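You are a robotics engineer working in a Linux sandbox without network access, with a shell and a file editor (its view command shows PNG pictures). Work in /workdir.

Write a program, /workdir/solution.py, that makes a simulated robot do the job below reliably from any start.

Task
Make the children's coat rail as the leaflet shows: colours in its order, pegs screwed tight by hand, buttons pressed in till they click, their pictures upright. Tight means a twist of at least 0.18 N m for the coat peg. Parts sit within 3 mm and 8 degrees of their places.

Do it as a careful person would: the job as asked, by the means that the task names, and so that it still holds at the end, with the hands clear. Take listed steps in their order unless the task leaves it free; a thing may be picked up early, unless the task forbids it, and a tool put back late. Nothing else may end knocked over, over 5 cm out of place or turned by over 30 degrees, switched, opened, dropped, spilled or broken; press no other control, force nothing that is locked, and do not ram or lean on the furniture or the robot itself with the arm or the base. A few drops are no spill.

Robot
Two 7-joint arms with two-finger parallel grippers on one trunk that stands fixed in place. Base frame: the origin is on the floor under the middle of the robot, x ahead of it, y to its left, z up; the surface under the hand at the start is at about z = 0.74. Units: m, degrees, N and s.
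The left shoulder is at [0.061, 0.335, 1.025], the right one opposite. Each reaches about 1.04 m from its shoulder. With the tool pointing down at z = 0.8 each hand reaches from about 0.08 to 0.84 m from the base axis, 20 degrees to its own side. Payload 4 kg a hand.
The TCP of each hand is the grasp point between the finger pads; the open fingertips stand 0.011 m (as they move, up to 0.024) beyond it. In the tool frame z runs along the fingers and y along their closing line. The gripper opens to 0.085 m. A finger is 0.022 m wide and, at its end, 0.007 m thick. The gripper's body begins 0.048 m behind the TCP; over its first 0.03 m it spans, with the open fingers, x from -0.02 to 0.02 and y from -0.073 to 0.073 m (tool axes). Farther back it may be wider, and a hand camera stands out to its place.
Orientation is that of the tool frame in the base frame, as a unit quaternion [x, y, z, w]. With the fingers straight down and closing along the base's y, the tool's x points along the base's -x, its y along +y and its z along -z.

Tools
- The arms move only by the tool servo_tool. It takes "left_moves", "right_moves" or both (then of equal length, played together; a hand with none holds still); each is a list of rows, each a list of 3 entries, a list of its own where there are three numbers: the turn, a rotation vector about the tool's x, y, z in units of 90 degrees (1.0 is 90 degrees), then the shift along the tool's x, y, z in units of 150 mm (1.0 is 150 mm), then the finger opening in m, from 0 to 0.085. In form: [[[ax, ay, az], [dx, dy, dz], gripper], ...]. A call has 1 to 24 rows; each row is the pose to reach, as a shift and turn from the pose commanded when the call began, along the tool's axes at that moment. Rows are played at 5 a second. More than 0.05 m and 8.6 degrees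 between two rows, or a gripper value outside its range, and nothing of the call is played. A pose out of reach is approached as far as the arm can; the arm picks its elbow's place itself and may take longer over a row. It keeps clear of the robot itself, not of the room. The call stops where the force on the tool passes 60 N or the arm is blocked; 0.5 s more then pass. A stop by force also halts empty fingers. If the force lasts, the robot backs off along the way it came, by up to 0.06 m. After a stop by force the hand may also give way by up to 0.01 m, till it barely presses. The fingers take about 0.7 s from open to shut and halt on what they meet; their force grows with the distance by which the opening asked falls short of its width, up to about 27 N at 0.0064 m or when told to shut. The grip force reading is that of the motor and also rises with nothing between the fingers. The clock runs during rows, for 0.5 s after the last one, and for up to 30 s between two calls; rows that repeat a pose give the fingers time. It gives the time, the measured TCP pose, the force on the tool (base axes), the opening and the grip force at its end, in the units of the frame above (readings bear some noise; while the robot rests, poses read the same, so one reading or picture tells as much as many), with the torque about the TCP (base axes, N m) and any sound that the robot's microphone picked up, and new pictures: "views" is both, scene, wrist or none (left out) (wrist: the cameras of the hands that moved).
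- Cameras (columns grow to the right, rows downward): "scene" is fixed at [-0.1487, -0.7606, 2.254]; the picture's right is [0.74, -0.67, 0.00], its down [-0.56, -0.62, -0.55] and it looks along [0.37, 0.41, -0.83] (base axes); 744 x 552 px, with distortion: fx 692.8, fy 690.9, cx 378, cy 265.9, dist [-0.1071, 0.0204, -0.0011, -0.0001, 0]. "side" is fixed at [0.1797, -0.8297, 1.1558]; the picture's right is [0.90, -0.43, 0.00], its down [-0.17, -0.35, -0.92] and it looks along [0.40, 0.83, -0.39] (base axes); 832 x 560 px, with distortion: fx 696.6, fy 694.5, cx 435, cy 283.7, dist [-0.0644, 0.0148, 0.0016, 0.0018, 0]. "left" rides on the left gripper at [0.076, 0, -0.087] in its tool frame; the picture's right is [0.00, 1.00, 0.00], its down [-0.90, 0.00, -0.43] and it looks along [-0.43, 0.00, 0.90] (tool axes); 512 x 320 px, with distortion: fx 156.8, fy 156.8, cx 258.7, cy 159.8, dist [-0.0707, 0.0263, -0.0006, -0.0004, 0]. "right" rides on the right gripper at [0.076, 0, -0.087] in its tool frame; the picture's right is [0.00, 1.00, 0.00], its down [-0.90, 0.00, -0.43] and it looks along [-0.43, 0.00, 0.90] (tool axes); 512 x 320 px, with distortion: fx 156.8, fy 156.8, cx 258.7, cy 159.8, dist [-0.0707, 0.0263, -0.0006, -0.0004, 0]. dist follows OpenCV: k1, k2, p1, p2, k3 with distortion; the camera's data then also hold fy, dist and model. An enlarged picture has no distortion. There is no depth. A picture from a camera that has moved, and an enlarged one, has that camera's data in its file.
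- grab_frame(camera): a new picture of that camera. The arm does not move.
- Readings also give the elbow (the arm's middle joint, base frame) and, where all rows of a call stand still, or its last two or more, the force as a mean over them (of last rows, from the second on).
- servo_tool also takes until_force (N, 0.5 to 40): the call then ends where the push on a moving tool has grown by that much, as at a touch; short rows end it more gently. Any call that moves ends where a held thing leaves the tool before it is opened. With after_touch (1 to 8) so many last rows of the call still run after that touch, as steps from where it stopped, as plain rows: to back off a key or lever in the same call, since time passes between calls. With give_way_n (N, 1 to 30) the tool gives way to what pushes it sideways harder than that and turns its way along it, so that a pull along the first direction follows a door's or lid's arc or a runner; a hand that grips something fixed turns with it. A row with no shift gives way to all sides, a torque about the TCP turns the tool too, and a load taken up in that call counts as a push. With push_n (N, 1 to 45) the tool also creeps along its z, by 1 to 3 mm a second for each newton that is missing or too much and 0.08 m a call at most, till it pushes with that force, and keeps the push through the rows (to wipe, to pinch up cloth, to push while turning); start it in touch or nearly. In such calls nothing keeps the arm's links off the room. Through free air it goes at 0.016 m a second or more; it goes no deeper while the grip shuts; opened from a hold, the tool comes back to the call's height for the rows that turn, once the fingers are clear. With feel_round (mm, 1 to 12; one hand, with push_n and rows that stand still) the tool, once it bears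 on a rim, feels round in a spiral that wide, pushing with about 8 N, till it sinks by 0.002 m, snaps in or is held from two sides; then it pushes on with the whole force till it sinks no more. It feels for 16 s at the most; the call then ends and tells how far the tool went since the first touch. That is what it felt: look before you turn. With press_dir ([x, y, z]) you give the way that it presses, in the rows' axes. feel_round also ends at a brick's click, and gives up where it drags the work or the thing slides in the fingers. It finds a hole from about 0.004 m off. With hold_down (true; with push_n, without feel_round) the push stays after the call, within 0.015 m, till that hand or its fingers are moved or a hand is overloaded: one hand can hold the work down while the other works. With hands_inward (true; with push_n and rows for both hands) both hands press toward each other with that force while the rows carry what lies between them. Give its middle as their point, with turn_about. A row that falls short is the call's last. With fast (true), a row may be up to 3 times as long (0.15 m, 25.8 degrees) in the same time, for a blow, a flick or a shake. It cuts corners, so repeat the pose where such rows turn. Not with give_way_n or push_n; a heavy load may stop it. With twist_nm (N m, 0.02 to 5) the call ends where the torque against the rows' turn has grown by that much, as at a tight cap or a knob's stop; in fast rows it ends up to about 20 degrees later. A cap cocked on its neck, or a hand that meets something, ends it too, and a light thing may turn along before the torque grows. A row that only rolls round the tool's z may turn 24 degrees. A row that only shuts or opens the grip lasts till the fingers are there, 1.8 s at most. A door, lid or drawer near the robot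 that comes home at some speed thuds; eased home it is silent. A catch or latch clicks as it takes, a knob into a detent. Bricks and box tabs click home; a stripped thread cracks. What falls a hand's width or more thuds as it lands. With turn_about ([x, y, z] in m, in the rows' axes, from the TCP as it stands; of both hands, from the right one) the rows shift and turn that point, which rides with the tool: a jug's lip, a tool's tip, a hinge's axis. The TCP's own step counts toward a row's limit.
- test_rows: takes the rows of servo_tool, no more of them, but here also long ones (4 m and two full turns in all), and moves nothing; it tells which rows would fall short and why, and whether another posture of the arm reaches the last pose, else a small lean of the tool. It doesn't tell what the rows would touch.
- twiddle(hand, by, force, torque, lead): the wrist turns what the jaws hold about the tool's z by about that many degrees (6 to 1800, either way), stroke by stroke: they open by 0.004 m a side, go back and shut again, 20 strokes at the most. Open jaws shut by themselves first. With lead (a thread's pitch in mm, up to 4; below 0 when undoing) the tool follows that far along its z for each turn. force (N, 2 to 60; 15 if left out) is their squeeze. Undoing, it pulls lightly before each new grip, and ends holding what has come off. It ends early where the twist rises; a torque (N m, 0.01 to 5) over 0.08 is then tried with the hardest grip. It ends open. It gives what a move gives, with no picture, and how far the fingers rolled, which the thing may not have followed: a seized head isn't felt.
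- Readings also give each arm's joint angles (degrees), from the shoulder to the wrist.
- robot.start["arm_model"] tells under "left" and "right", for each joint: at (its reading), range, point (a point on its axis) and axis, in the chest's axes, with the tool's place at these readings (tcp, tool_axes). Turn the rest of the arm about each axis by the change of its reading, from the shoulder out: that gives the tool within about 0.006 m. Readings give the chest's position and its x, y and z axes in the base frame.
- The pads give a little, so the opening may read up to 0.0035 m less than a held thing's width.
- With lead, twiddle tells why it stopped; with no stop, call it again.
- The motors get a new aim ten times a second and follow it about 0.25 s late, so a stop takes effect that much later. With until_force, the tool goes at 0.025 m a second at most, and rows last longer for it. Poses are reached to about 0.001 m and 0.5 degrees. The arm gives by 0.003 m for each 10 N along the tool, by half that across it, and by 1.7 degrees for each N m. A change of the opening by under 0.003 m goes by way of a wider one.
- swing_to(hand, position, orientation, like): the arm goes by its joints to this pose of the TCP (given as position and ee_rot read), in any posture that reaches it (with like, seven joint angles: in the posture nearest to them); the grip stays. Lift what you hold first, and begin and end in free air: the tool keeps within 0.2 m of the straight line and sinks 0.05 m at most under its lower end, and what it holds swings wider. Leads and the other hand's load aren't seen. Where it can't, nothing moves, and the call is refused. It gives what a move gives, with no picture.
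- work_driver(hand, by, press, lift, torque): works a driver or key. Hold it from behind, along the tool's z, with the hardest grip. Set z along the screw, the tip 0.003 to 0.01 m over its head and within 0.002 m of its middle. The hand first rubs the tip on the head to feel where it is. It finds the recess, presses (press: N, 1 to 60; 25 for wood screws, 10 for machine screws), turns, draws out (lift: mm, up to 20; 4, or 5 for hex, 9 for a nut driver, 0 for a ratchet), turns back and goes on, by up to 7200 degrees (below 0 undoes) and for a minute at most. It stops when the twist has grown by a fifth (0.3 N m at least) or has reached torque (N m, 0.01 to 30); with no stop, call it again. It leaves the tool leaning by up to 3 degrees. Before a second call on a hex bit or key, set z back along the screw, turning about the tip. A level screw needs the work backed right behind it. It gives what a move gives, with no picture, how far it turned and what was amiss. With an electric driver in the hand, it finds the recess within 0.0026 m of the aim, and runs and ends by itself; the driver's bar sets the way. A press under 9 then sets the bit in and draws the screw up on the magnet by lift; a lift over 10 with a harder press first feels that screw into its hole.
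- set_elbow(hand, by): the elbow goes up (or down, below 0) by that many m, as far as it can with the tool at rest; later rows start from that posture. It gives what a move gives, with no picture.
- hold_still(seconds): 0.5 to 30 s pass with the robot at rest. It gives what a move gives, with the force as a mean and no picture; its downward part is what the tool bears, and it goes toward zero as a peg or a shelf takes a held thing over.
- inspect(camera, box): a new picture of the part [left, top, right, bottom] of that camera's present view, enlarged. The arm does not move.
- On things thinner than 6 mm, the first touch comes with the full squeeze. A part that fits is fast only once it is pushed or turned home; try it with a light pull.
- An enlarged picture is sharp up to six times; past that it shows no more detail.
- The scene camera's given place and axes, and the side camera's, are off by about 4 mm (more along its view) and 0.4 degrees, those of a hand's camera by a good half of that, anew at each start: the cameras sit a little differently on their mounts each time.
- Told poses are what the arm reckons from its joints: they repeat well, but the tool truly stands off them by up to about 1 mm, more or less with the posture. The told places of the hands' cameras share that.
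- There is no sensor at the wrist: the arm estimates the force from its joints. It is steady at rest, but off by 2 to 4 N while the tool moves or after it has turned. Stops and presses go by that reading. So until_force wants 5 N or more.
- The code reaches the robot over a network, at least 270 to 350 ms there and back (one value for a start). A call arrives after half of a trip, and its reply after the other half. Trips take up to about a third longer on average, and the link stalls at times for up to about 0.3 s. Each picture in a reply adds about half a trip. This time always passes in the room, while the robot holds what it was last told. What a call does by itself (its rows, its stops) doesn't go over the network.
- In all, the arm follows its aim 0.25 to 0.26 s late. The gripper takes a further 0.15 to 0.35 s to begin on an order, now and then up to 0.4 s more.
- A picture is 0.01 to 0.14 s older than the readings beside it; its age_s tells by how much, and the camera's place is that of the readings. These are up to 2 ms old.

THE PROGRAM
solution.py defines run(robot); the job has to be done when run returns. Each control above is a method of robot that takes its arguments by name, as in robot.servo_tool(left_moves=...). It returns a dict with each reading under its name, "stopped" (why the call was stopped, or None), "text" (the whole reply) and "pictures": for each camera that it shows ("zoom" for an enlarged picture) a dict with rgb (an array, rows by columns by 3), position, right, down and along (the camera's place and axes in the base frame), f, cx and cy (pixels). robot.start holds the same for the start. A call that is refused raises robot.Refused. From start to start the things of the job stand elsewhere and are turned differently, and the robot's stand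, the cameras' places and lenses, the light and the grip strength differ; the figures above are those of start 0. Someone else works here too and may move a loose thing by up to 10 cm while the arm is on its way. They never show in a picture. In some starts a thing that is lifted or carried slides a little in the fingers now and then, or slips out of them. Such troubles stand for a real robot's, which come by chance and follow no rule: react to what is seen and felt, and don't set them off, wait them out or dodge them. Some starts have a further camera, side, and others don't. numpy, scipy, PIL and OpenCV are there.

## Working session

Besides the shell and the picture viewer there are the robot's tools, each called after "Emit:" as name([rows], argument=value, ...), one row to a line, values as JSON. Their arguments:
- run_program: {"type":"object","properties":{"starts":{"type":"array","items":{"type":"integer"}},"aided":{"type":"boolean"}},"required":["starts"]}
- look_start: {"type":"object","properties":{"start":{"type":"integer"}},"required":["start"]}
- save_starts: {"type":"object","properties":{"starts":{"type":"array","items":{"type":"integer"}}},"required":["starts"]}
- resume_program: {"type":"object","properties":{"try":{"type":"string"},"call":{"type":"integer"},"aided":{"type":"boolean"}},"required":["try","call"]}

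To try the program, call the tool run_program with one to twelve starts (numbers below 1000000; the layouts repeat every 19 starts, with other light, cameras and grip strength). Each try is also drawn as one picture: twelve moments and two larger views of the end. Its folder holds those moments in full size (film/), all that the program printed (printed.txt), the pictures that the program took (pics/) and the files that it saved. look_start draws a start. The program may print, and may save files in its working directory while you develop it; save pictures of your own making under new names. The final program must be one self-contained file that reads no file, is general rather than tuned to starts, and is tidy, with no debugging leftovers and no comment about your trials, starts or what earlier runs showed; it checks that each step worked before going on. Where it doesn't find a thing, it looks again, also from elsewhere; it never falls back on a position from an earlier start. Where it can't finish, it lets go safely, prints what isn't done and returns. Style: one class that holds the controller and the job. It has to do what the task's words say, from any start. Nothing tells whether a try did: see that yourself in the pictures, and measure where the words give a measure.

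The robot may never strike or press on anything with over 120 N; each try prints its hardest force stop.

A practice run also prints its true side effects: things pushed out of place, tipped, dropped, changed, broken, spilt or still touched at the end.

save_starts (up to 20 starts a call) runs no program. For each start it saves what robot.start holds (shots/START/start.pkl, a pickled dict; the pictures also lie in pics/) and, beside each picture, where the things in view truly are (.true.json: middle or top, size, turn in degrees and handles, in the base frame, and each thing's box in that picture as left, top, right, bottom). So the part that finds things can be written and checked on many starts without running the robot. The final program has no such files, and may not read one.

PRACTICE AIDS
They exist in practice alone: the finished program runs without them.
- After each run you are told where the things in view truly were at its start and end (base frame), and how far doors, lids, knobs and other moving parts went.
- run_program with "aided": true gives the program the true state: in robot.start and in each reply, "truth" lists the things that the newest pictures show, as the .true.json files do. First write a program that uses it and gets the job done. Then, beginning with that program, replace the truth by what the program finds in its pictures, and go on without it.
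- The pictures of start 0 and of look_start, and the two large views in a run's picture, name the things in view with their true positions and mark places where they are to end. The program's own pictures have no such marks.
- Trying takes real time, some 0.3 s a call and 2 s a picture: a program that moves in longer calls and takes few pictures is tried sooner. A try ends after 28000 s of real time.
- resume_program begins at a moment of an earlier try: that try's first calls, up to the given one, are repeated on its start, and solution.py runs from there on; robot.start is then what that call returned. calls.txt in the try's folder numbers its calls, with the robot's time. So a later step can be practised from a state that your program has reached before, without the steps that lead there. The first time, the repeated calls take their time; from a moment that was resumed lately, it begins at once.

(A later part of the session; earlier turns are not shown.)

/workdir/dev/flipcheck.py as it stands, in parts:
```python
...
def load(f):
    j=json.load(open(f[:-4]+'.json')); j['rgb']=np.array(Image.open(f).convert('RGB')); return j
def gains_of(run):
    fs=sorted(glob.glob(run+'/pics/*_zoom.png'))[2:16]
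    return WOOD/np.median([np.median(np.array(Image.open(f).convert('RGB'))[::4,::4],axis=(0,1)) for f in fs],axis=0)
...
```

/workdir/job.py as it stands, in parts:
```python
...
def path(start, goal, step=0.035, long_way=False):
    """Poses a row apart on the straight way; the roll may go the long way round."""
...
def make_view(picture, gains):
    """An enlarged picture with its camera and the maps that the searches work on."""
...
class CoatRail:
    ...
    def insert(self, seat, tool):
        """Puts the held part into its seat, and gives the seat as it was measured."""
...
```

Emit:
run_program(starts=[229,231,235,236,237,238,240,242,243,244])

```text
start 229: the program ran to its end; ended at 1542 s after 578 calls; force stops 0; side effects: none; picture: runs/025_start229/film.png
truly, at the start (base frame, m): red collar middle [0.473, 0.326, 0.744], turned -115.0 degrees; yellow collar middle [0.501, 0.025, 0.752], turned 14.0 degrees; green collar middle [0.582, 0.268, 0.754], turned 104.0 degrees; blue collar middle [0.752, 0.327, 0.754], turned -64.0 degrees; purple collar middle [0.635, 0.409, 0.744], turned -39.0 degrees; coat peg middle [0.78, 0.149, 0.779], turned -62.0 degrees; red heart button middle [0.716, -0.407, 0.759], turned 100.0 degrees; coat peg middle [0.768, 0.094, 0.779], turned -6.0 degrees; yellow mushroom button middle [0.531, -0.376, 0.759], turned 0.0 degrees; coat peg middle [0.756, -0.107, 0.779], turned 54.0 degrees; green tree button middle [0.624, -0.353, 0.759], turned -5.0 degrees; coat peg middle [0.797, -0.255, 0.779], turned -113.0 degrees; blue boat button middle [0.717, -0.335, 0.759], turned 71.0 degrees; coat peg middle [0.743, -0.275, 0.779], turned -90.0 degrees; purple house button middle [0.554,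 -0.482, 0.749], turned -58.0 degrees; peg board middle [0.613, -0.065, 0.765], turned -90.0 degrees
truly, at the end (base frame, m): red collar middle [0.589, 0.111, 0.77], turned -131.0 degrees; yellow collar middle [0.589, 0.023, 0.77], turned 27.0 degrees; green collar middle [0.589, -0.066, 0.77], turned 89.0 degrees; blue collar middle [0.589, -0.153, 0.77], turned -34.0 degrees; purple collar middle [0.589, -0.241, 0.77], turned -23.0 degrees; coat peg middle [0.589, 0.111, 0.804], turned -135.0 degrees; red heart button middle [0.641, 0.111, 0.769], turned -91.0 degrees; coat peg middle [0.589, 0.023, 0.804], turned 25.0 degrees; yellow mushroom button middle [0.641, 0.023, 0.769], turned -90.0 degrees; coat peg middle [0.589, -0.065, 0.804], turned -6.0 degrees; green tree button middle [0.641, -0.065, 0.769], turned -91.0 degrees; coat peg middle [0.589, -0.153, 0.804], turned -170.0 degrees; blue boat button middle [0.641, -0.153, 0.769], turned -90.0 degrees; coat peg middle [0.59, -0.241, 0.804], turned -100.0 degrees; purple house button middle [0.642, -0.241, 0.769], turned -91.0 degrees
The rail is finished.

start 231: the program ran to its end; ended at 1434 s after 534 calls; force stops 0; side effects: none; picture: runs/025_start231/film.png
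truly, at the start (base frame, m): red collar middle [0.404, 0.313, 0.744], turned 147.0 degrees; yellow collar middle [0.395, 0.124, 0.744], turned -93.0 degrees; green collar middle [0.562, 0.315, 0.754], turned 10.0 degrees; blue collar middle [0.578, 0.423, 0.754], turned -124.0 degrees; purple collar middle [0.722, 0.439, 0.753], turned -133.0 degrees; coat peg middle [0.688, 0.317, 0.779], turned 129.0 degrees; red heart button middle [0.631, -0.35, 0.759], turned 119.0 degrees; coat peg middle [0.669, 0.154, 0.779], turned 58.0 degrees; yellow mushroom button middle [0.448, -0.193, 0.755], turned -172.0 degrees; coat peg middle [0.653, -0.038, 0.779], turned 119.0 degrees; green tree button middle [0.568, -0.271, 0.759], turned 29.0 degrees; coat peg middle [0.748, -0.11, 0.779], turned 23.0 degrees; blue boat button middle [0.65, -0.261, 0.759], turned 61.0 degrees; coat peg middle [0.693, -0.175, 0.779], turned -90.0 degrees; purple house button middle [0.527, -0.334, 0.759], turned 44.0 degrees; peg board middle [0.563, 0.035, 0.765], turned -90.0 degrees
truly, at the end (base frame, m): red collar middle [0.539, 0.211, 0.77], turned 132.0 degrees; yellow collar middle [0.539, 0.123, 0.77], turned -76.0 degrees; green collar middle [0.539, 0.035, 0.77], turned -6.0 degrees; blue collar middle [0.539, -0.052, 0.77], turned -153.0 degrees; purple collar middle [0.539, -0.14, 0.77], turned -145.0 degrees; coat peg middle [0.539, 0.211, 0.804], turned 115.0 degrees; red heart button middle [0.591, 0.211, 0.769], turned -89.0 degrees; coat peg middle [0.539, 0.123, 0.804], turned 40.0 degrees; yellow mushroom button middle [0.591, 0.123, 0.769], turned -88.0 degrees; coat peg middle [0.539, 0.035, 0.804], turned 105.0 degrees; green tree button middle [0.591, 0.035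, 0.769], turned -90.0 degrees; coat peg middle [0.539, -0.053, 0.804], turned -33.0 degrees; blue boat button middle [0.591, -0.053, 0.769], turned -90.0 degrees; coat peg middle [0.539, -0.141, 0.804], turned -101.0 degrees; purple house button middle [0.591, -0.141, 0.769], turned -91.0 degrees
yellow place, button: it is not where it was
The rail is finished.

start 235: the program ran to its end; ended at 1467 s after 580 calls; force stops 0; side effects: none; picture: runs/025_start235/film.png
truly, at the start (base frame, m): red collar middle [0.677, 0.287, 0.754], turned 122.0 degrees; yellow collar middle [0.727, 0.078, 0.754], turned -150.0 degrees; green collar middle [0.409, 0.045, 0.744], turned 6.0 degrees; blue collar middle [0.476, 0.403, 0.754], turned 81.0 degrees; purple collar middle [0.757, 0.476, 0.744], turned 92.0 degrees; coat peg middle [0.746, 0.218, 0.779], turned 24.0 degrees; red heart button middle [0.633, -0.325, 0.759], turned -65.0 degrees; coat peg middle [0.656, 0.078, 0.779], turned 170.0 degrees; yellow mushroom button middle [0.518, -0.25, 0.759], turned -125.0 degrees; coat peg middle [0.665, 0.006, 0.779], turned 18.0 degrees; green tree button middle [0.593, -0.25, 0.759], turned -80.0 degrees; coat peg middle [0.653, -0.087, 0.779], turned 94.0 degrees; blue boat button middle [0.779, -0.223, 0.749], turned -119.0 degrees; coat peg middle [0.757, -0.115, 0.779], turned 62.0 degrees; purple house button middle [0.553, -0.325, 0.759], turned -110.0 degrees; peg board middle [0.563, 0.035, 0.765], turned -90.0 degrees
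truly, at the end (base frame, m): red collar middle [0.539, 0.211, 0.77], turned 76.0 degrees; yellow collar middle [0.539, 0.123, 0.77], turned -119.0 degrees; green collar middle [0.539, 0.035, 0.77], turned 20.0 degrees; blue collar middle [0.539, -0.054, 0.77], turned 66.0 degrees; purple collar middle [0.539, -0.141, 0.77], turned 122.0 degrees; coat peg middle [0.539, 0.211, 0.804], turned 58.0 degrees; red heart button middle [0.591, 0.211, 0.769], turned -90.0 degrees; coat peg middle [0.539, 0.123, 0.804], turned 162.0 degrees; yellow mushroom button middle [0.591, 0.123, 0.769], turned -88.0 degrees; coat peg middle [0.539, 0.035, 0.804], turned 8.0 degrees; green tree button middle [0.591, 0.035, 0.769], turned -91.0 degrees; coat peg middle [0.539, -0.053, 0.804], turned 83.0 degrees; blue boat button middle [0.591, -0.053, 0.769], turned -90.0 degrees; coat peg middle [0.539, -0.141, 0.804], turned 1.0 degrees; purple house button middle [0.591, -0.141, 0.769], turned -91.0 degrees
The rail is finished.

start 236: the program ran to its end; ended at 1528 s after 589 calls; force stops 0; side effects: none; picture: runs/025_start236/film.png
truly, at the start (base frame, m): red collar middle [0.427, 0.212, 0.744], turned -71.0 degrees; yellow collar middle [0.763, 0.169, 0.754], turned 148.0 degrees; green collar middle [0.47, 0.289, 0.744], turned -128.0 degrees; blue collar middle [0.713, 0.058, 0.754], turned 68.0 degrees; purple collar middle [0.601, 0.465, 0.744], turned -22.0 degrees; coat peg middle [0.771, 0.283, 0.779], turned -160.0 degrees; red heart button middle [0.683, -0.375, 0.759], turned -65.0 degrees; coat peg middle [0.786, 0.095, 0.779], turned -161.0 degrees; yellow mushroom button middle [0.61, -0.341, 0.759], turned 85.0 degrees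; coat peg middle [0.8, -0.1, 0.779], turned 114.0 degrees; green tree button middle [0.64, -0.284, 0.759], turned 50.0 degrees; coat peg middle [0.71, -0.119, 0.779], turned -108.0 degrees; blue boat button middle [0.71, -0.315, 0.759], turned 130.0 degrees; coat peg middle [0.72, -0.222, 0.779], turned 62.0 degrees; purple house button middle [0.533, -0.37, 0.759], turned -111.0 degrees; peg board middle [0.613, -0.015, 0.765], turned -90.0 degrees
truly, at the end (base frame, m): red collar middle [0.589, 0.161, 0.77], turned -85.0 degrees; yellow collar middle [0.59, 0.073, 0.77], turned -152.0 degrees; green collar middle [0.589, -0.014, 0.77], turned -143.0 degrees; blue collar middle [0.589, -0.103, 0.77], turned 105.0 degrees; purple collar middle [0.589, -0.191, 0.77], turned -14.0 degrees; coat peg middle [0.589, 0.161, 0.804], turned -138.0 degrees; red heart button middle [0.641, 0.161, 0.769], turned -90.0 degrees; coat peg middle [0.589, 0.073, 0.804], turned -114.0 degrees; yellow mushroom button middle [0.641, 0.073, 0.769], turned -90.0 degrees; coat peg middle [0.59, -0.015, 0.804], turned 58.0 degrees; green tree button middle [0.642, -0.015, 0.769], turned -90.0 degrees; coat peg middle [0.59, -0.103, 0.804], turned -118.0 degrees; blue boat button middle [0.642, -0.103, 0.769], turned -89.0 degrees; coat peg middle [0.59, -0.191, 0.804], turned 48.0 degrees; purple house button middle [0.642, -0.191, 0.769], turned -90.0 degrees
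purple place, collar: it has slipped out of the fingers
The rail is finished.

start 237: the program ran to its end; ended at 1476 s after 572 calls; force stops 0; side effects: none; picture: runs/025_start237/film.png
truly, at the start (base frame, m): red collar middle [0.38, 0.169, 0.744], turned -112.0 degrees; yellow collar middle [0.509, 0.522, 0.744], turned 81.0 degrees; green collar middle [0.414, 0.04, 0.744], turned 130.0 degrees; blue collar middle [0.449, 0.304, 0.751], turned 11.0 degrees; purple collar middle [0.667, 0.474, 0.744], turned -88.0 degrees; coat peg middle [0.655, 0.236, 0.779], turned 133.0 degrees; red heart button middle [0.633, -0.325, 0.759], turned -65.0 degrees; coat peg middle [0.659, 0.102, 0.779], turned -43.0 degrees; yellow mushroom button middle [0.471, -0.259, 0.759], turned 165.0 degrees; coat peg middle [0.664, -0.005, 0.779], turned -67.0 degrees; green tree button middle [0.593, -0.25, 0.759], turned -80.0 degrees; coat peg middle [0.657, -0.085, 0.779], turned 114.0 degrees; blue boat button middle [0.741, -0.253, 0.759], turned 150.0 degrees; coat peg middle [0.671, -0.151, 0.779], turned -57.0 degrees; purple house button middle [0.561, -0.402, 0.749], turned -143.0 degrees; peg board middle [0.563, 0.035, 0.765], turned -90.0 degrees
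truly, at the end (base frame, m): red collar middle [0.539, 0.212, 0.77], turned -128.0 degrees; yellow collar middle [0.54, 0.123, 0.77], turned 51.0 degrees; green collar middle [0.539, 0.036, 0.77], turned 144.0 degrees; blue collar middle [0.539, -0.052, 0.77], turned 42.0 degrees; purple collar middle [0.539, -0.14, 0.77], turned -104.0 degrees; coat peg middle [0.539, 0.211, 0.804], turned 121.0 degrees; red heart button middle [0.591, 0.211, 0.769], turned -91.0 degrees; coat peg middle [0.539, 0.123, 0.804], turned -54.0 degrees; yellow mushroom button middle [0.591, 0.123, 0.769], turned -89.0 degrees; coat peg middle [0.539, 0.035, 0.804], turned -71.0 degrees; green tree button middle [0.591, 0.035, 0.769], turned -90.0 degrees; coat peg middle [0.539, -0.053, 0.804], turned 102.0 degrees; blue boat button middle [0.591, -0.053, 0.769], turned -90.0 degrees; coat peg middle [0.539, -0.141, 0.804], turned -73.0 degrees; purple house button middle [0.591, -0.141, 0.769], turned -90.0 degrees
red place, button: it is not where it was
purple place, button: it has slipped out of the fingers
blue place, collar: it has slipped out of the fingers
The rail is finished.

start 238: the program ran to its end; ended at 1460 s after 570 calls; force stops 0; side effects: none; picture: runs/025_start238/film.png
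truly, at the start (base frame, m): red collar middle [0.682, 0.26, 0.754], turned 151.0 degrees; yellow collar middle [0.363, 0.397, 0.744], turned 110.0 degrees; green collar middle [0.732, 0.123, 0.754], turned -175.0 degrees; blue collar middle [0.517, 0.316, 0.754], turned 107.0 degrees; purple collar middle [0.448, 0.27, 0.751], turned 93.0 degrees; coat peg middle [0.749, 0.237, 0.779], turned -27.0 degrees; red heart button middle [0.665, -0.448, 0.749], turned 91.0 degrees; coat peg middle [0.688, 0.066, 0.779], turned -4.0 degrees; yellow mushroom button middle [0.482, -0.349, 0.759], turned 97.0 degrees; coat peg middle [0.689, -0.045, 0.779], turned 95.0 degrees; green tree button middle [0.614, -0.343, 0.759], turned -81.0 degrees; coat peg middle [0.726, -0.15, 0.779], turned 109.0 degrees; blue boat button middle [0.722, -0.346, 0.759], turned 92.0 degrees; coat peg middle [0.777, -0.269, 0.769], turned -62.0 degrees; purple house button middle [0.553, -0.375, 0.759], turned -110.0 degrees; peg board middle [0.563, -0.015, 0.765], turned -90.0 degrees
truly, at the end (base frame, m): red collar middle [0.54, 0.161, 0.77], turned 151.0 degrees; yellow collar middle [0.54, 0.073, 0.77], turned 95.0 degrees; green collar middle [0.54, -0.015, 0.77], turned -166.0 degrees; blue collar middle [0.539, -0.103, 0.77], turned 92.0 degrees; purple collar middle [0.539, -0.191, 0.77], turned 136.0 degrees; coat peg middle [0.539, 0.161, 0.804], turned 3.0 degrees; red heart button middle [0.591, 0.161, 0.769], turned -90.0 degrees; coat peg middle [0.539, 0.073, 0.804], turned -19.0 degrees; yellow mushroom button middle [0.591, 0.073, 0.769], turned -89.0 degrees; coat peg middle [0.539, -0.015, 0.804], turned 37.0 degrees; green tree button middle [0.591, -0.015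, 0.769], turned -91.0 degrees; coat peg middle [0.539, -0.103, 0.804], turned 48.0 degrees; blue boat button middle [0.591, -0.103, 0.769], turned -90.0 degrees; coat peg middle [0.539, -0.191, 0.804], turned -120.0 degrees; purple house button middle [0.591, -0.191, 0.769], turned -92.0 degrees
The rail is finished.

start 240: the program ran to its end; ended at 1603 s after 631 calls; force stops 0; side effects: none; picture: runs/025_start240/film.png
truly, at the start (base frame, m): red collar middle [0.613, 0.343, 0.754], turned -160.0 degrees; yellow collar middle [0.504, 0.162, 0.753], turned -162.0 degrees; green collar middle [0.503, 0.258, 0.753], turned 4.0 degrees; blue collar middle [0.621, 0.509, 0.744], turned -142.0 degrees; purple collar middle [0.731, 0.527, 0.744], turned 135.0 degrees; coat peg middle [0.768, 0.167, 0.779], turned -144.0 degrees; red heart button middle [0.699, -0.407, 0.749], turned -37.0 degrees; coat peg middle [0.73, 0.113, 0.779], turned 34.0 degrees; yellow mushroom button middle [0.487, -0.271, 0.749], turned 15.0 degrees; coat peg middle [0.734, -0.003, 0.779], turned 60.0 degrees; green tree button middle [0.655, -0.235, 0.759], turned -115.0 degrees; coat peg middle [0.745, -0.126, 0.779], turned -62.0 degrees; blue boat button middle [0.697, -0.308, 0.759], turned -163.0 degrees; coat peg middle [0.79, -0.217, 0.779], turned -44.0 degrees; purple house button middle [0.57, -0.397, 0.749], turned -41.0 degrees; peg board middle [0.613, 0.035, 0.765], turned -90.0 degrees
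truly, at the end (base frame, m): red collar middle [0.589, 0.211, 0.77], turned -176.0 degrees; yellow collar middle [0.59, 0.124, 0.77], turned 147.0 degrees; green collar middle [0.589, 0.035, 0.77], turned 33.0 degrees; blue collar middle [0.589, -0.053, 0.77], turned -158.0 degrees; purple collar middle [0.589, -0.141, 0.77], turned 150.0 degrees; coat peg middle [0.59, 0.211, 0.804], turned -124.0 degrees; red heart button middle [0.642, 0.211, 0.769], turned -89.0 degrees; coat peg middle [0.59, 0.123, 0.804], turned 64.0 degrees; yellow mushroom button middle [0.642, 0.123, 0.769], turned -90.0 degrees; coat peg middle [0.59, 0.035, 0.804], turned -11.0 degrees; green tree button middle [0.642, 0.035, 0.769], turned -90.0 degrees; coat peg middle [0.59, -0.053, 0.804], turned -120.0 degrees; blue boat button middle [0.642, -0.053, 0.769], turned -90.0 degrees; coat peg middle [0.59, -0.141, 0.804], turned -97.0 degrees; purple house button middle [0.642, -0.141, 0.769], turned -91.0 degrees
yellow place, button: it is not where it was
The rail is finished.

start 242: the program ran to its end; ended at 1441 s after 544 calls; force stops 0; side effects: none; picture: runs/025_start242/film.png
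truly, at the start (base frame, m): red collar middle [0.552, 0.375, 0.744], turned 173.0 degrees; yellow collar middle [0.704, 0.305, 0.754], turned -172.0 degrees; green collar middle [0.675, 0.002, 0.754], turned 105.0 degrees; blue collar middle [0.408, -0.012, 0.744], turned -166.0 degrees; purple collar middle [0.671, 0.24, 0.754], turned -9.0 degrees; coat peg middle [0.752, 0.173, 0.779], turned 136.0 degrees; red heart button middle [0.626, -0.506, 0.749], turned 8.0 degrees; coat peg middle [0.741, 0.054, 0.779], turned 122.0 degrees; yellow mushroom button middle [0.47, -0.325, 0.759], turned 122.0 degrees; coat peg middle [0.657, -0.136, 0.779], turned 82.0 degrees; green tree button middle [0.593, -0.35, 0.759], turned -80.0 degrees; coat peg middle [0.664, -0.271, 0.779], turned 145.0 degrees; blue boat button middle [0.651, -0.369, 0.759], turned 7.0 degrees; coat peg middle [0.778, -0.308, 0.769], turned -110.0 degrees; purple house button middle [0.503, -0.434, 0.759], turned 10.0 degrees; peg board middle [0.563, -0.065, 0.765], turned -90.0 degrees
truly, at the end (base frame, m): red collar middle [0.539, 0.111, 0.77], turned 159.0 degrees; yellow collar middle [0.539, 0.023, 0.77], turned -172.0 degrees; green collar middle [0.539, -0.064, 0.77], turned 89.0 degrees; blue collar middle [0.539, -0.152, 0.77], turned -151.0 degrees; purple collar middle [0.539, -0.24, 0.77], turned 7.0 degrees; coat peg middle [0.539, 0.112, 0.804], turned 170.0 degrees; red heart button middle [0.591, 0.112, 0.769], turned -89.0 degrees; coat peg middle [0.539, 0.024, 0.804], turned 171.0 degrees; yellow mushroom button middle [0.591, 0.024, 0.769], turned -90.0 degrees; coat peg middle [0.539, -0.064, 0.804], turned 68.0 degrees; green tree button middle [0.591, -0.064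, 0.769], turned -91.0 degrees; coat peg middle [0.539, -0.152, 0.804], turned 131.0 degrees; blue boat button middle [0.591, -0.152, 0.769], turned -90.0 degrees; coat peg middle [0.539, -0.24, 0.804], turned -169.0 degrees; purple house button middle [0.591, -0.24, 0.769], turned -92.0 degrees
blue place, button: it is not where it was
The rail is finished.

start 243: the program ran to its end; ended at 1534 s after 602 calls; force stops 0; side effects: none; picture: runs/025_start243/film.png
truly, at the start (base frame, m): red collar middle [0.573, 0.338, 0.753], turned 167.0 degrees; yellow collar middle [0.753, 0.396, 0.744], turned -75.0 degrees; green collar middle [0.793, 0.268, 0.754], turned -7.0 degrees; blue collar middle [0.511, 0.175, 0.754], turned -145.0 degrees; purple collar middle [0.661, 0.312, 0.754], turned 5.0 degrees; coat peg middle [0.804, 0.172, 0.779], turned 150.0 degrees; red heart button middle [0.69, -0.483, 0.749], turned 31.0 degrees; coat peg middle [0.711, 0.047, 0.779], turned -51.0 degrees; yellow mushroom button middle [0.528, -0.341, 0.759], turned -179.0 degrees; coat peg middle [0.773, -0.168, 0.779], turned 134.0 degrees; green tree button middle [0.643, -0.35, 0.759], turned -80.0 degrees; coat peg middle [0.713, -0.209, 0.779], turned 9.0 degrees; blue boat button middle [0.744, -0.358, 0.759], turned 10.0 degrees; coat peg middle [0.727, -0.281, 0.779], turned 33.0 degrees; purple house button middle [0.537, -0.444, 0.759], turned -74.0 degrees; peg board middle [0.613, -0.065, 0.765], turned -90.0 degrees
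truly, at the end (base frame, m): red collar middle [0.59, 0.111, 0.77], turned 150.0 degrees; yellow collar middle [0.589, 0.024, 0.77], turned -75.0 degrees; green collar middle [0.59, -0.065, 0.77], turned 21.0 degrees; blue collar middle [0.589, -0.153, 0.77], turned -133.0 degrees; purple collar middle [0.589, -0.24, 0.77], turned 18.0 degrees; coat peg middle [0.59, 0.111, 0.804], turned 178.0 degrees; red heart button middle [0.642, 0.111, 0.769], turned -91.0 degrees; coat peg middle [0.59, 0.023, 0.804], turned -20.0 degrees; yellow mushroom button middle [0.642, 0.023, 0.769], turned -92.0 degrees; coat peg middle [0.59, -0.065, 0.804], turned 79.0 degrees; green tree button middle [0.642, -0.065, 0.769], turned -90.0 degrees; coat peg middle [0.589, -0.153, 0.804], turned 79.0 degrees; blue boat button middle [0.641, -0.153, 0.769], turned -90.0 degrees; coat peg middle [0.589, -0.241, 0.804], turned 22.0 degrees; purple house button middle [0.641, -0.241, 0.769], turned -92.0 degrees
blue place, peg: it is not where it was
The rail is finished.

start 244: the program ran to its end; ended at 1621 s after 624 calls; force stops 0; side effects: none; picture: runs/025_start244/film.png
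truly, at the start (base frame, m): red collar middle [0.3, 0.206, 0.744], turned -68.0 degrees; yellow collar middle [0.629, 0.303, 0.754], turned -137.0 degrees; green collar middle [0.521, 0.336, 0.754], turned 101.0 degrees; blue collar middle [0.636, 0.399, 0.754], turned -154.0 degrees; purple collar middle [0.469, 0.417, 0.754], turned -30.0 degrees; coat peg middle [0.746, 0.238, 0.779], turned 125.0 degrees; red heart button middle [0.634, -0.386, 0.749], turned -52.0 degrees; coat peg middle [0.781, 0.159, 0.769], turned 83.0 degrees; yellow mushroom button middle [0.447, -0.228, 0.754], turned -13.0 degrees; coat peg middle [0.669, -0.034, 0.779], turned -120.0 degrees; green tree button middle [0.593, -0.25, 0.759], turned -80.0 degrees; coat peg middle [0.719, -0.106, 0.779], turned -11.0 degrees; blue boat button middle [0.694, -0.303, 0.759], turned 25.0 degrees; coat peg middle [0.663, -0.182, 0.779], turned -170.0 degrees; purple house button middle [0.558, -0.373, 0.756], turned 116.0 degrees; peg board middle [0.563, 0.035, 0.765], turned -90.0 degrees
truly, at the end (base frame, m): red collar middle [0.539, 0.21, 0.77], turned -81.0 degrees; yellow collar middle [0.539, 0.122, 0.77], turned -153.0 degrees; green collar middle [0.539, 0.034, 0.77], turned 85.0 degrees; blue collar middle [0.539, -0.054, 0.77], turned -168.0 degrees; purple collar middle [0.539, -0.141, 0.77], turned -46.0 degrees; coat peg middle [0.539, 0.211, 0.804], turned -12.0 degrees; red heart button middle [0.591, 0.211, 0.769], turned -89.0 degrees; coat peg middle [0.539, 0.123, 0.804], turned -54.0 degrees; yellow mushroom button middle [0.591, 0.123, 0.769], turned -91.0 degrees; coat peg middle [0.539, 0.035, 0.804], turned 152.0 degrees; green tree button middle [0.591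, 0.035, 0.769], turned -90.0 degrees; coat peg middle [0.539, -0.053, 0.804], turned -71.0 degrees; blue boat button middle [0.591, -0.053, 0.769], turned -90.0 degrees; coat peg middle [0.539, -0.141, 0.804], turned 175.0 degrees; purple house button middle [0.591, -0.141, 0.769], turned -90.0 degrees
blue place, peg: it is not where it was
The rail is finished.
```

```bash
cd /workdir; cmp job.py solution.py && echo same; cat dev/flipcheck2.py | head -40; timeout 200 python3 dev/flipcheck2.py runs/025_start236 runs/025_start237 2>&1 | tail -30; ls runs/025_start236/film
```

```text
same
"""For the close-ups of collars on their studs: scores of the upright and the upside-down model."""
import sys; sys.path.insert(0,'/workdir/dev')
from flipcheck import *
rows=[]
for run in sys.argv[1:]:
    g=gains_of(run); last={}
    for f in sorted(glob.glob(run+'/pics/*_zoom.png')):
        j=load(f)
        if j['f']<380: continue
        v=make_view(j,g)
        for colour,mask in v.colours.items():
            for p in patches(v,mask,BOARD+0.006,1350,2100):
                if norm(project(v,p)-v.size/2)<45:
                    res=[]
                    for sh in (SHAPES['collar'],UPTURNED):
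                        pose=pose_of([p[0],p[1],BOARD+0.0042])
                        _,pose=slide(v,sh,pose,0.005,0.0007)
                        res.append(fit_level(v,sh,pose,0.003))
                    if abs(res[0][1][2,3]-BOARD-0.0042)<0.005 and max(r[0] for r in res)>0.4:
                        last[colour]=(f,res[0][0],res[1][0])
    tiles=[]
    for c in PAINTS:
        if c in last:
            f,a,b=last[c]; im=cv2.imread(f); h,w=im.shape[:2]; im=cv2.resize(im[:, w//2-h//2:w//2+h//2],(330,330))
            cv2.putText(im,f'{run[-2:]} {os.path.basename(f)[:3]} up{a:.2f} dn{b:.2f}',(4,18),0,0.6,(255,255,0),2)
        else: im=np.zeros((330,330,3),np.uint8)
        tiles.append(im)
    rows.append(np.hstack(tiles))
cv2.imwrite('dev/collars.png',np.vstack(rows))
00_0s.png
01_38s.png
02_91s.png
03_134s.png
04_216s.png
05_301s.png
06_467s.png
07_642s.png
08_850s.png
09_1036s.png
10_1316s.png
11_1528s.png
```

View /workdir/runs/025_start237/film.png

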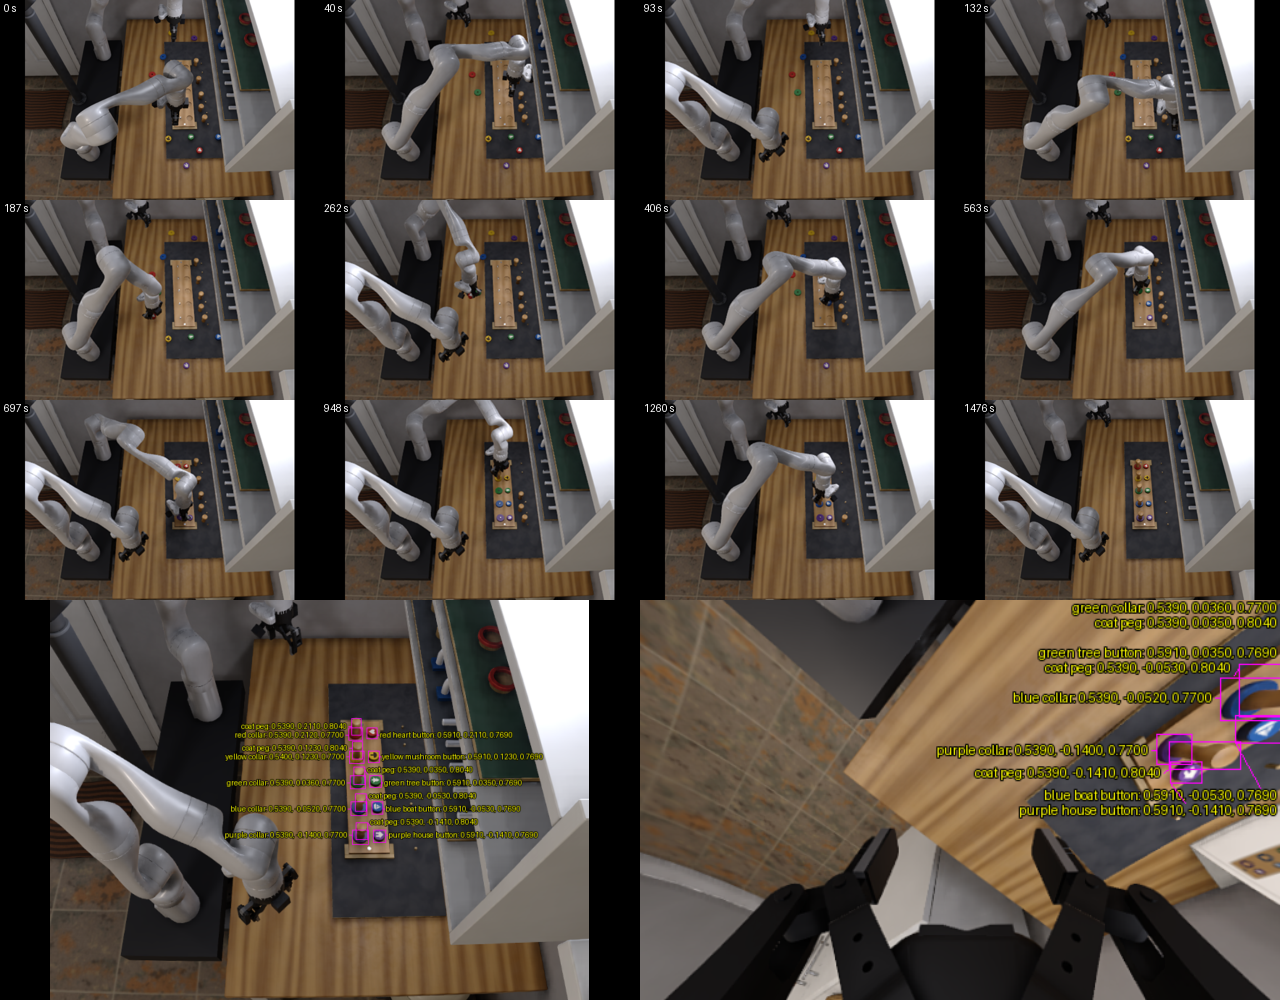

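View /workdir/runs/025_start236/film.png

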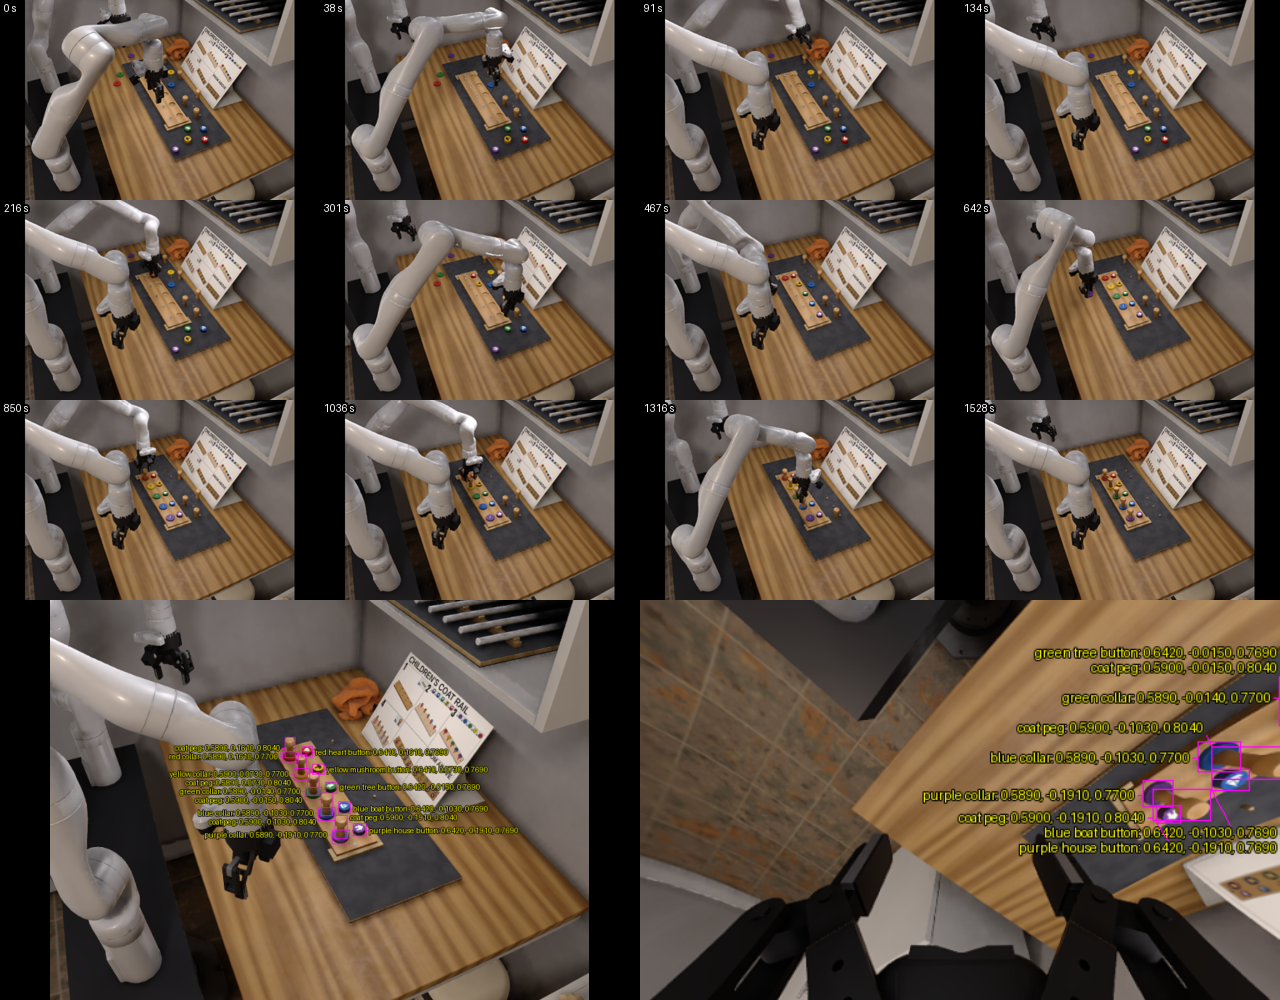

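View /workdir/dev/collars.png

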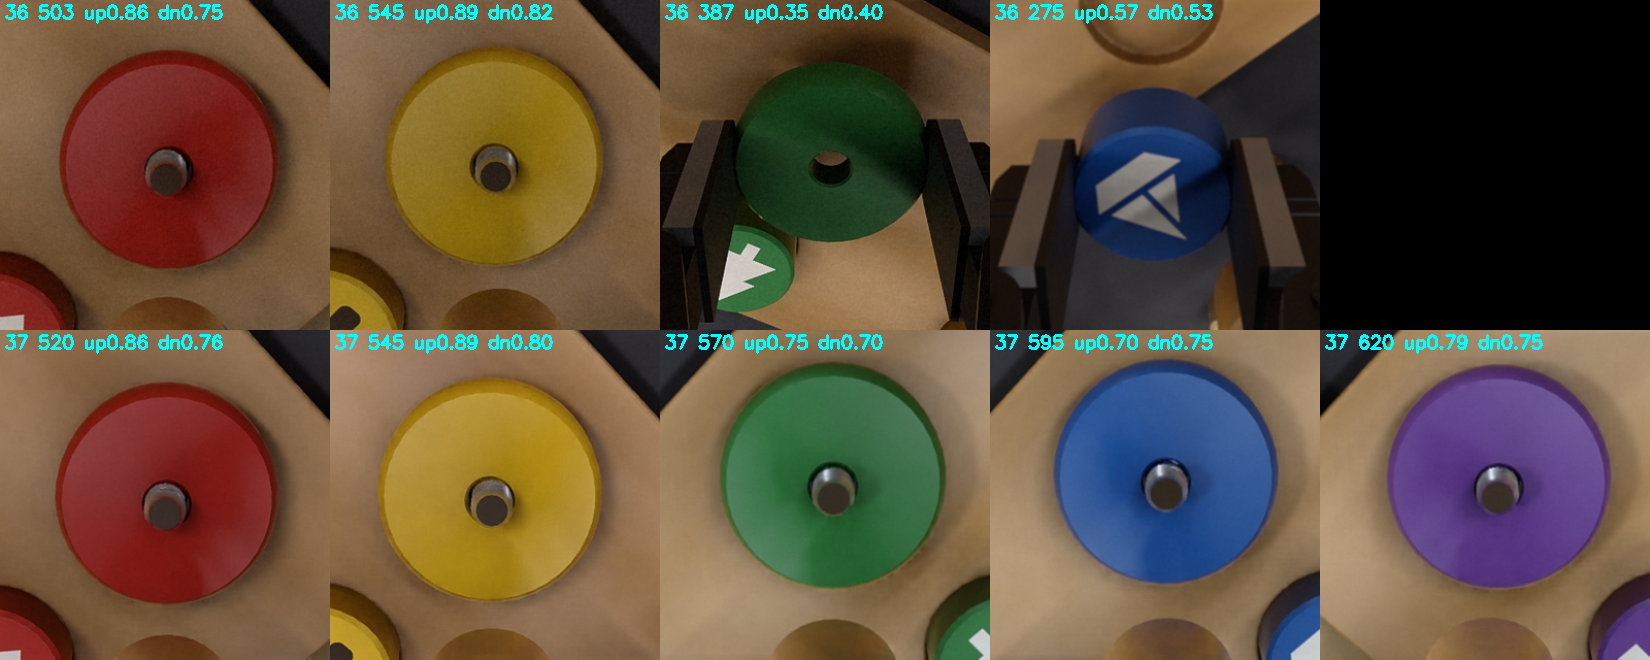

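```bash
cd /workdir; grep -nE "open\(|pickle|import |TIGHT =|TIGHT," solution.py; sed -n 1,14p solution.py; python3 -m py_compile solution.py && echo compiles; for d in runs/025_*; do echo $d twiddles $(grep -c twiddle $d/calls.txt); done
```

```text
9:from functools import lru_cache
10:from itertools import product
11:from types import SimpleNamespace as Record
13:import cv2
14:import numpy as np
15:from numpy.linalg import inv, norm
16:from scipy.optimize import least_squares
17:from scipy.spatial.transform import Rotation
46:TIGHT, STILL_TIGHT, THREAD = 0.25, 0.2, 1.25
"""Builds the children's coat rail: the buttons, then the collars, then the pegs.

Everything is found with the hands' cameras, by fitting the parts' known shapes to the edges in
enlarged pictures. A part that lies tilted, or out of reach of the hand that can fit it, is first
set down on a free spot and taken anew; a collar that lies upside down is turned over from hand to
hand. Poses are 4 x 4 matrices in the base frame; a part's z is its axis, and a button's x points
to the top of its picture.
"""
from functools import lru_cache
from itertools import product
from types import SimpleNamespace as Record

import cv2
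import numpy as np
compiles
runs/025_start229 twiddles 11
runs/025_start231 twiddles 10
runs/025_start235 twiddles 10
runs/025_start236 twiddles 10
runs/025_start237 twiddles 10
runs/025_start238 twiddles 10
runs/025_start240 twiddles 10
runs/025_start242 twiddles 10
runs/025_start243 twiddles 10
runs/025_start244 twiddles 10
```

```bash
cd /workdir; cat > dev/t_last.py <<'E'
import sys; sys.path.insert(0,'/workdir/dev')
from flipcheck import *
rows=[]
for run,colour in (('runs/025_start236','purple'),('runs/025_start237','blue'),('runs/025_start237','green')):
    g=gains_of(run); found=[]
    for f in sorted(glob.glob(run+'/pics/*_zoom.png'))[-130:]:
        j=load(f); v=make_view(j,g); m=v.colours[colour]>0; h,w=m.shape
        if m[h//4:3*h//4,w//2-h//4:w//2+h//4].mean()>0.35: found.append(f)
    tiles=[]
    for f in found[-5:]:
        im=cv2.imread(f); h,w=im.shape[:2]; im=cv2.resize(im[:, w//2-h//2:w//2+h//2],(380,380),interpolation=cv2.INTER_AREA)
        im=np.uint8(255*(im/255.)**0.7)
        cv2.putText(im,f'{run[-3:]} {os.path.basename(f)[:3]}',(4,18),0,0.6,(255,255,0),2); tiles.append(im)
    tiles+= [np.zeros((380,380,3),np.uint8)]*(5-len(tiles)); rows.append(np.hstack(tiles))
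cv2.imwrite('dev/last.png',np.vstack(rows))
E
timeout 200 python3 dev/t_last.py
```

```text
(no output)
```

View /workdir/dev/last.png

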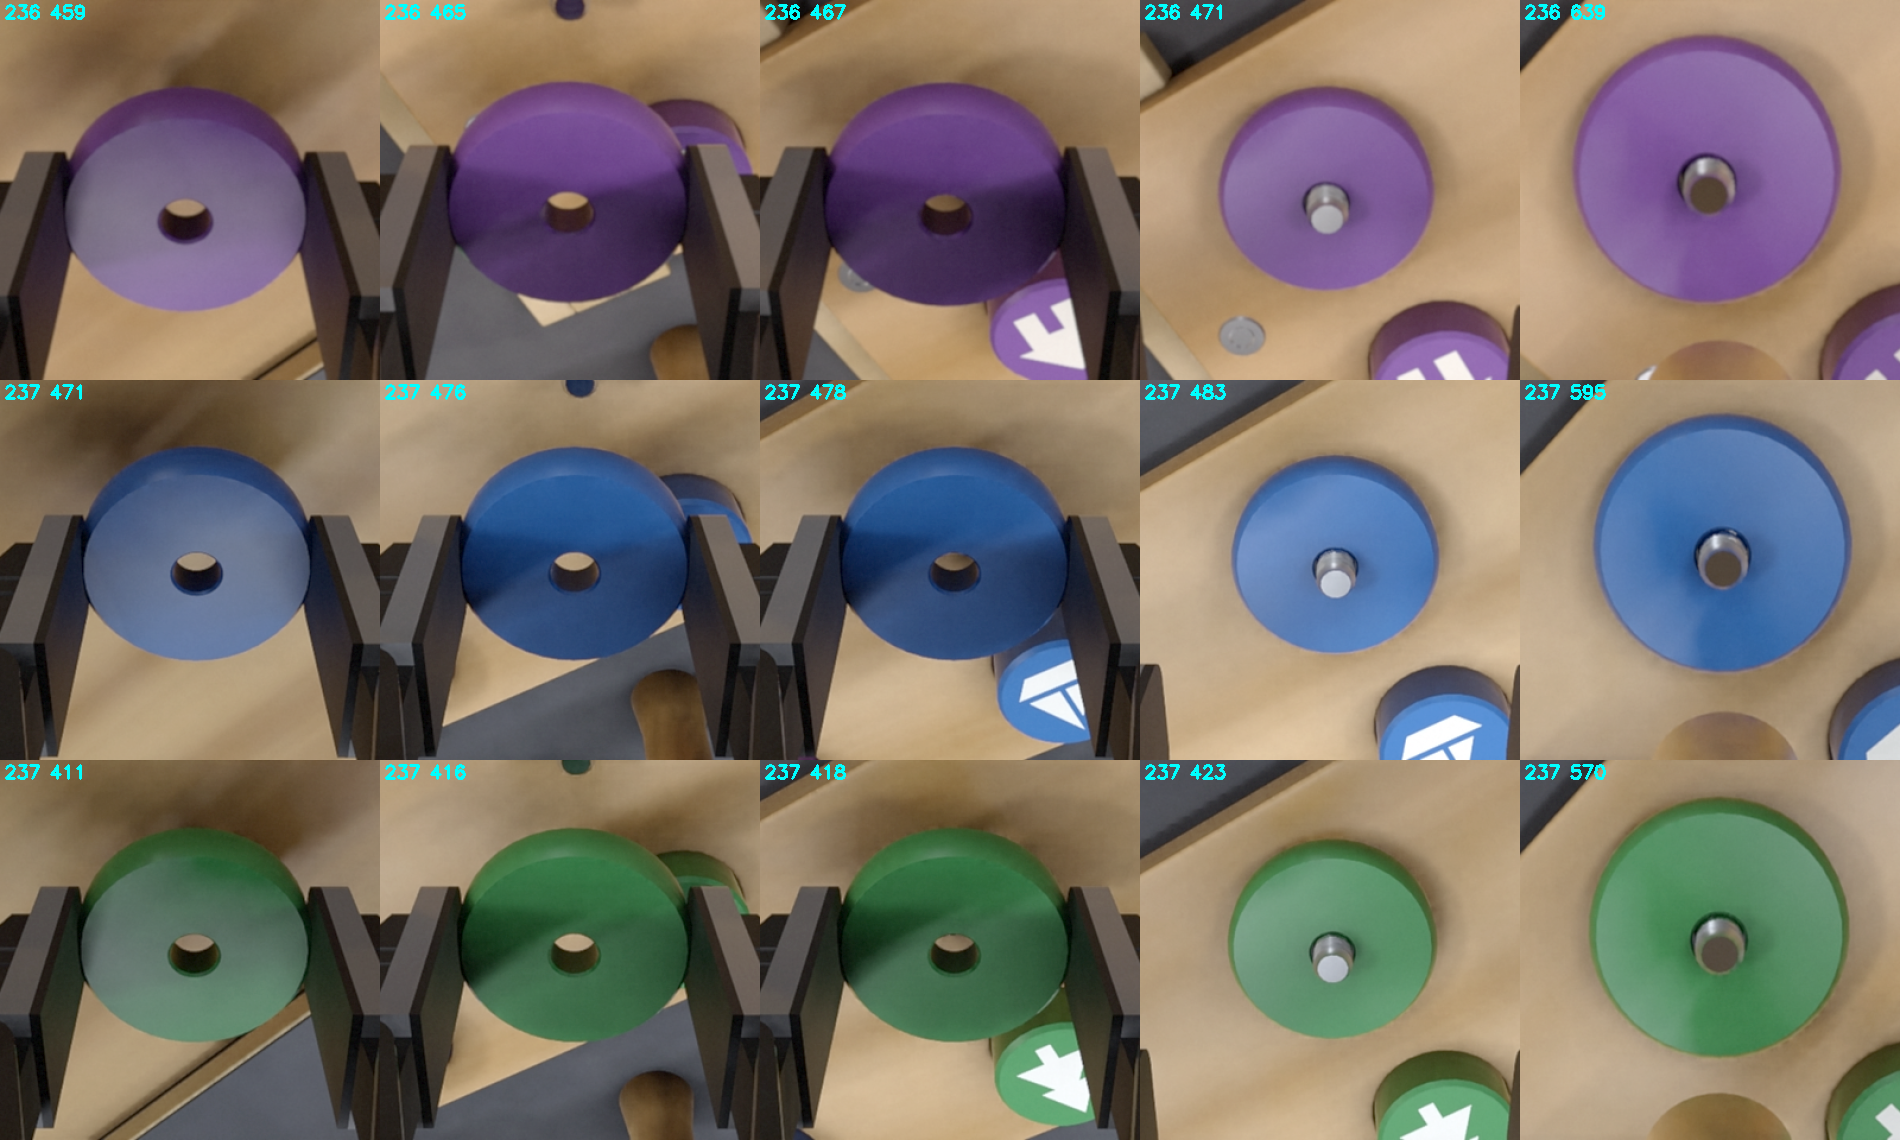

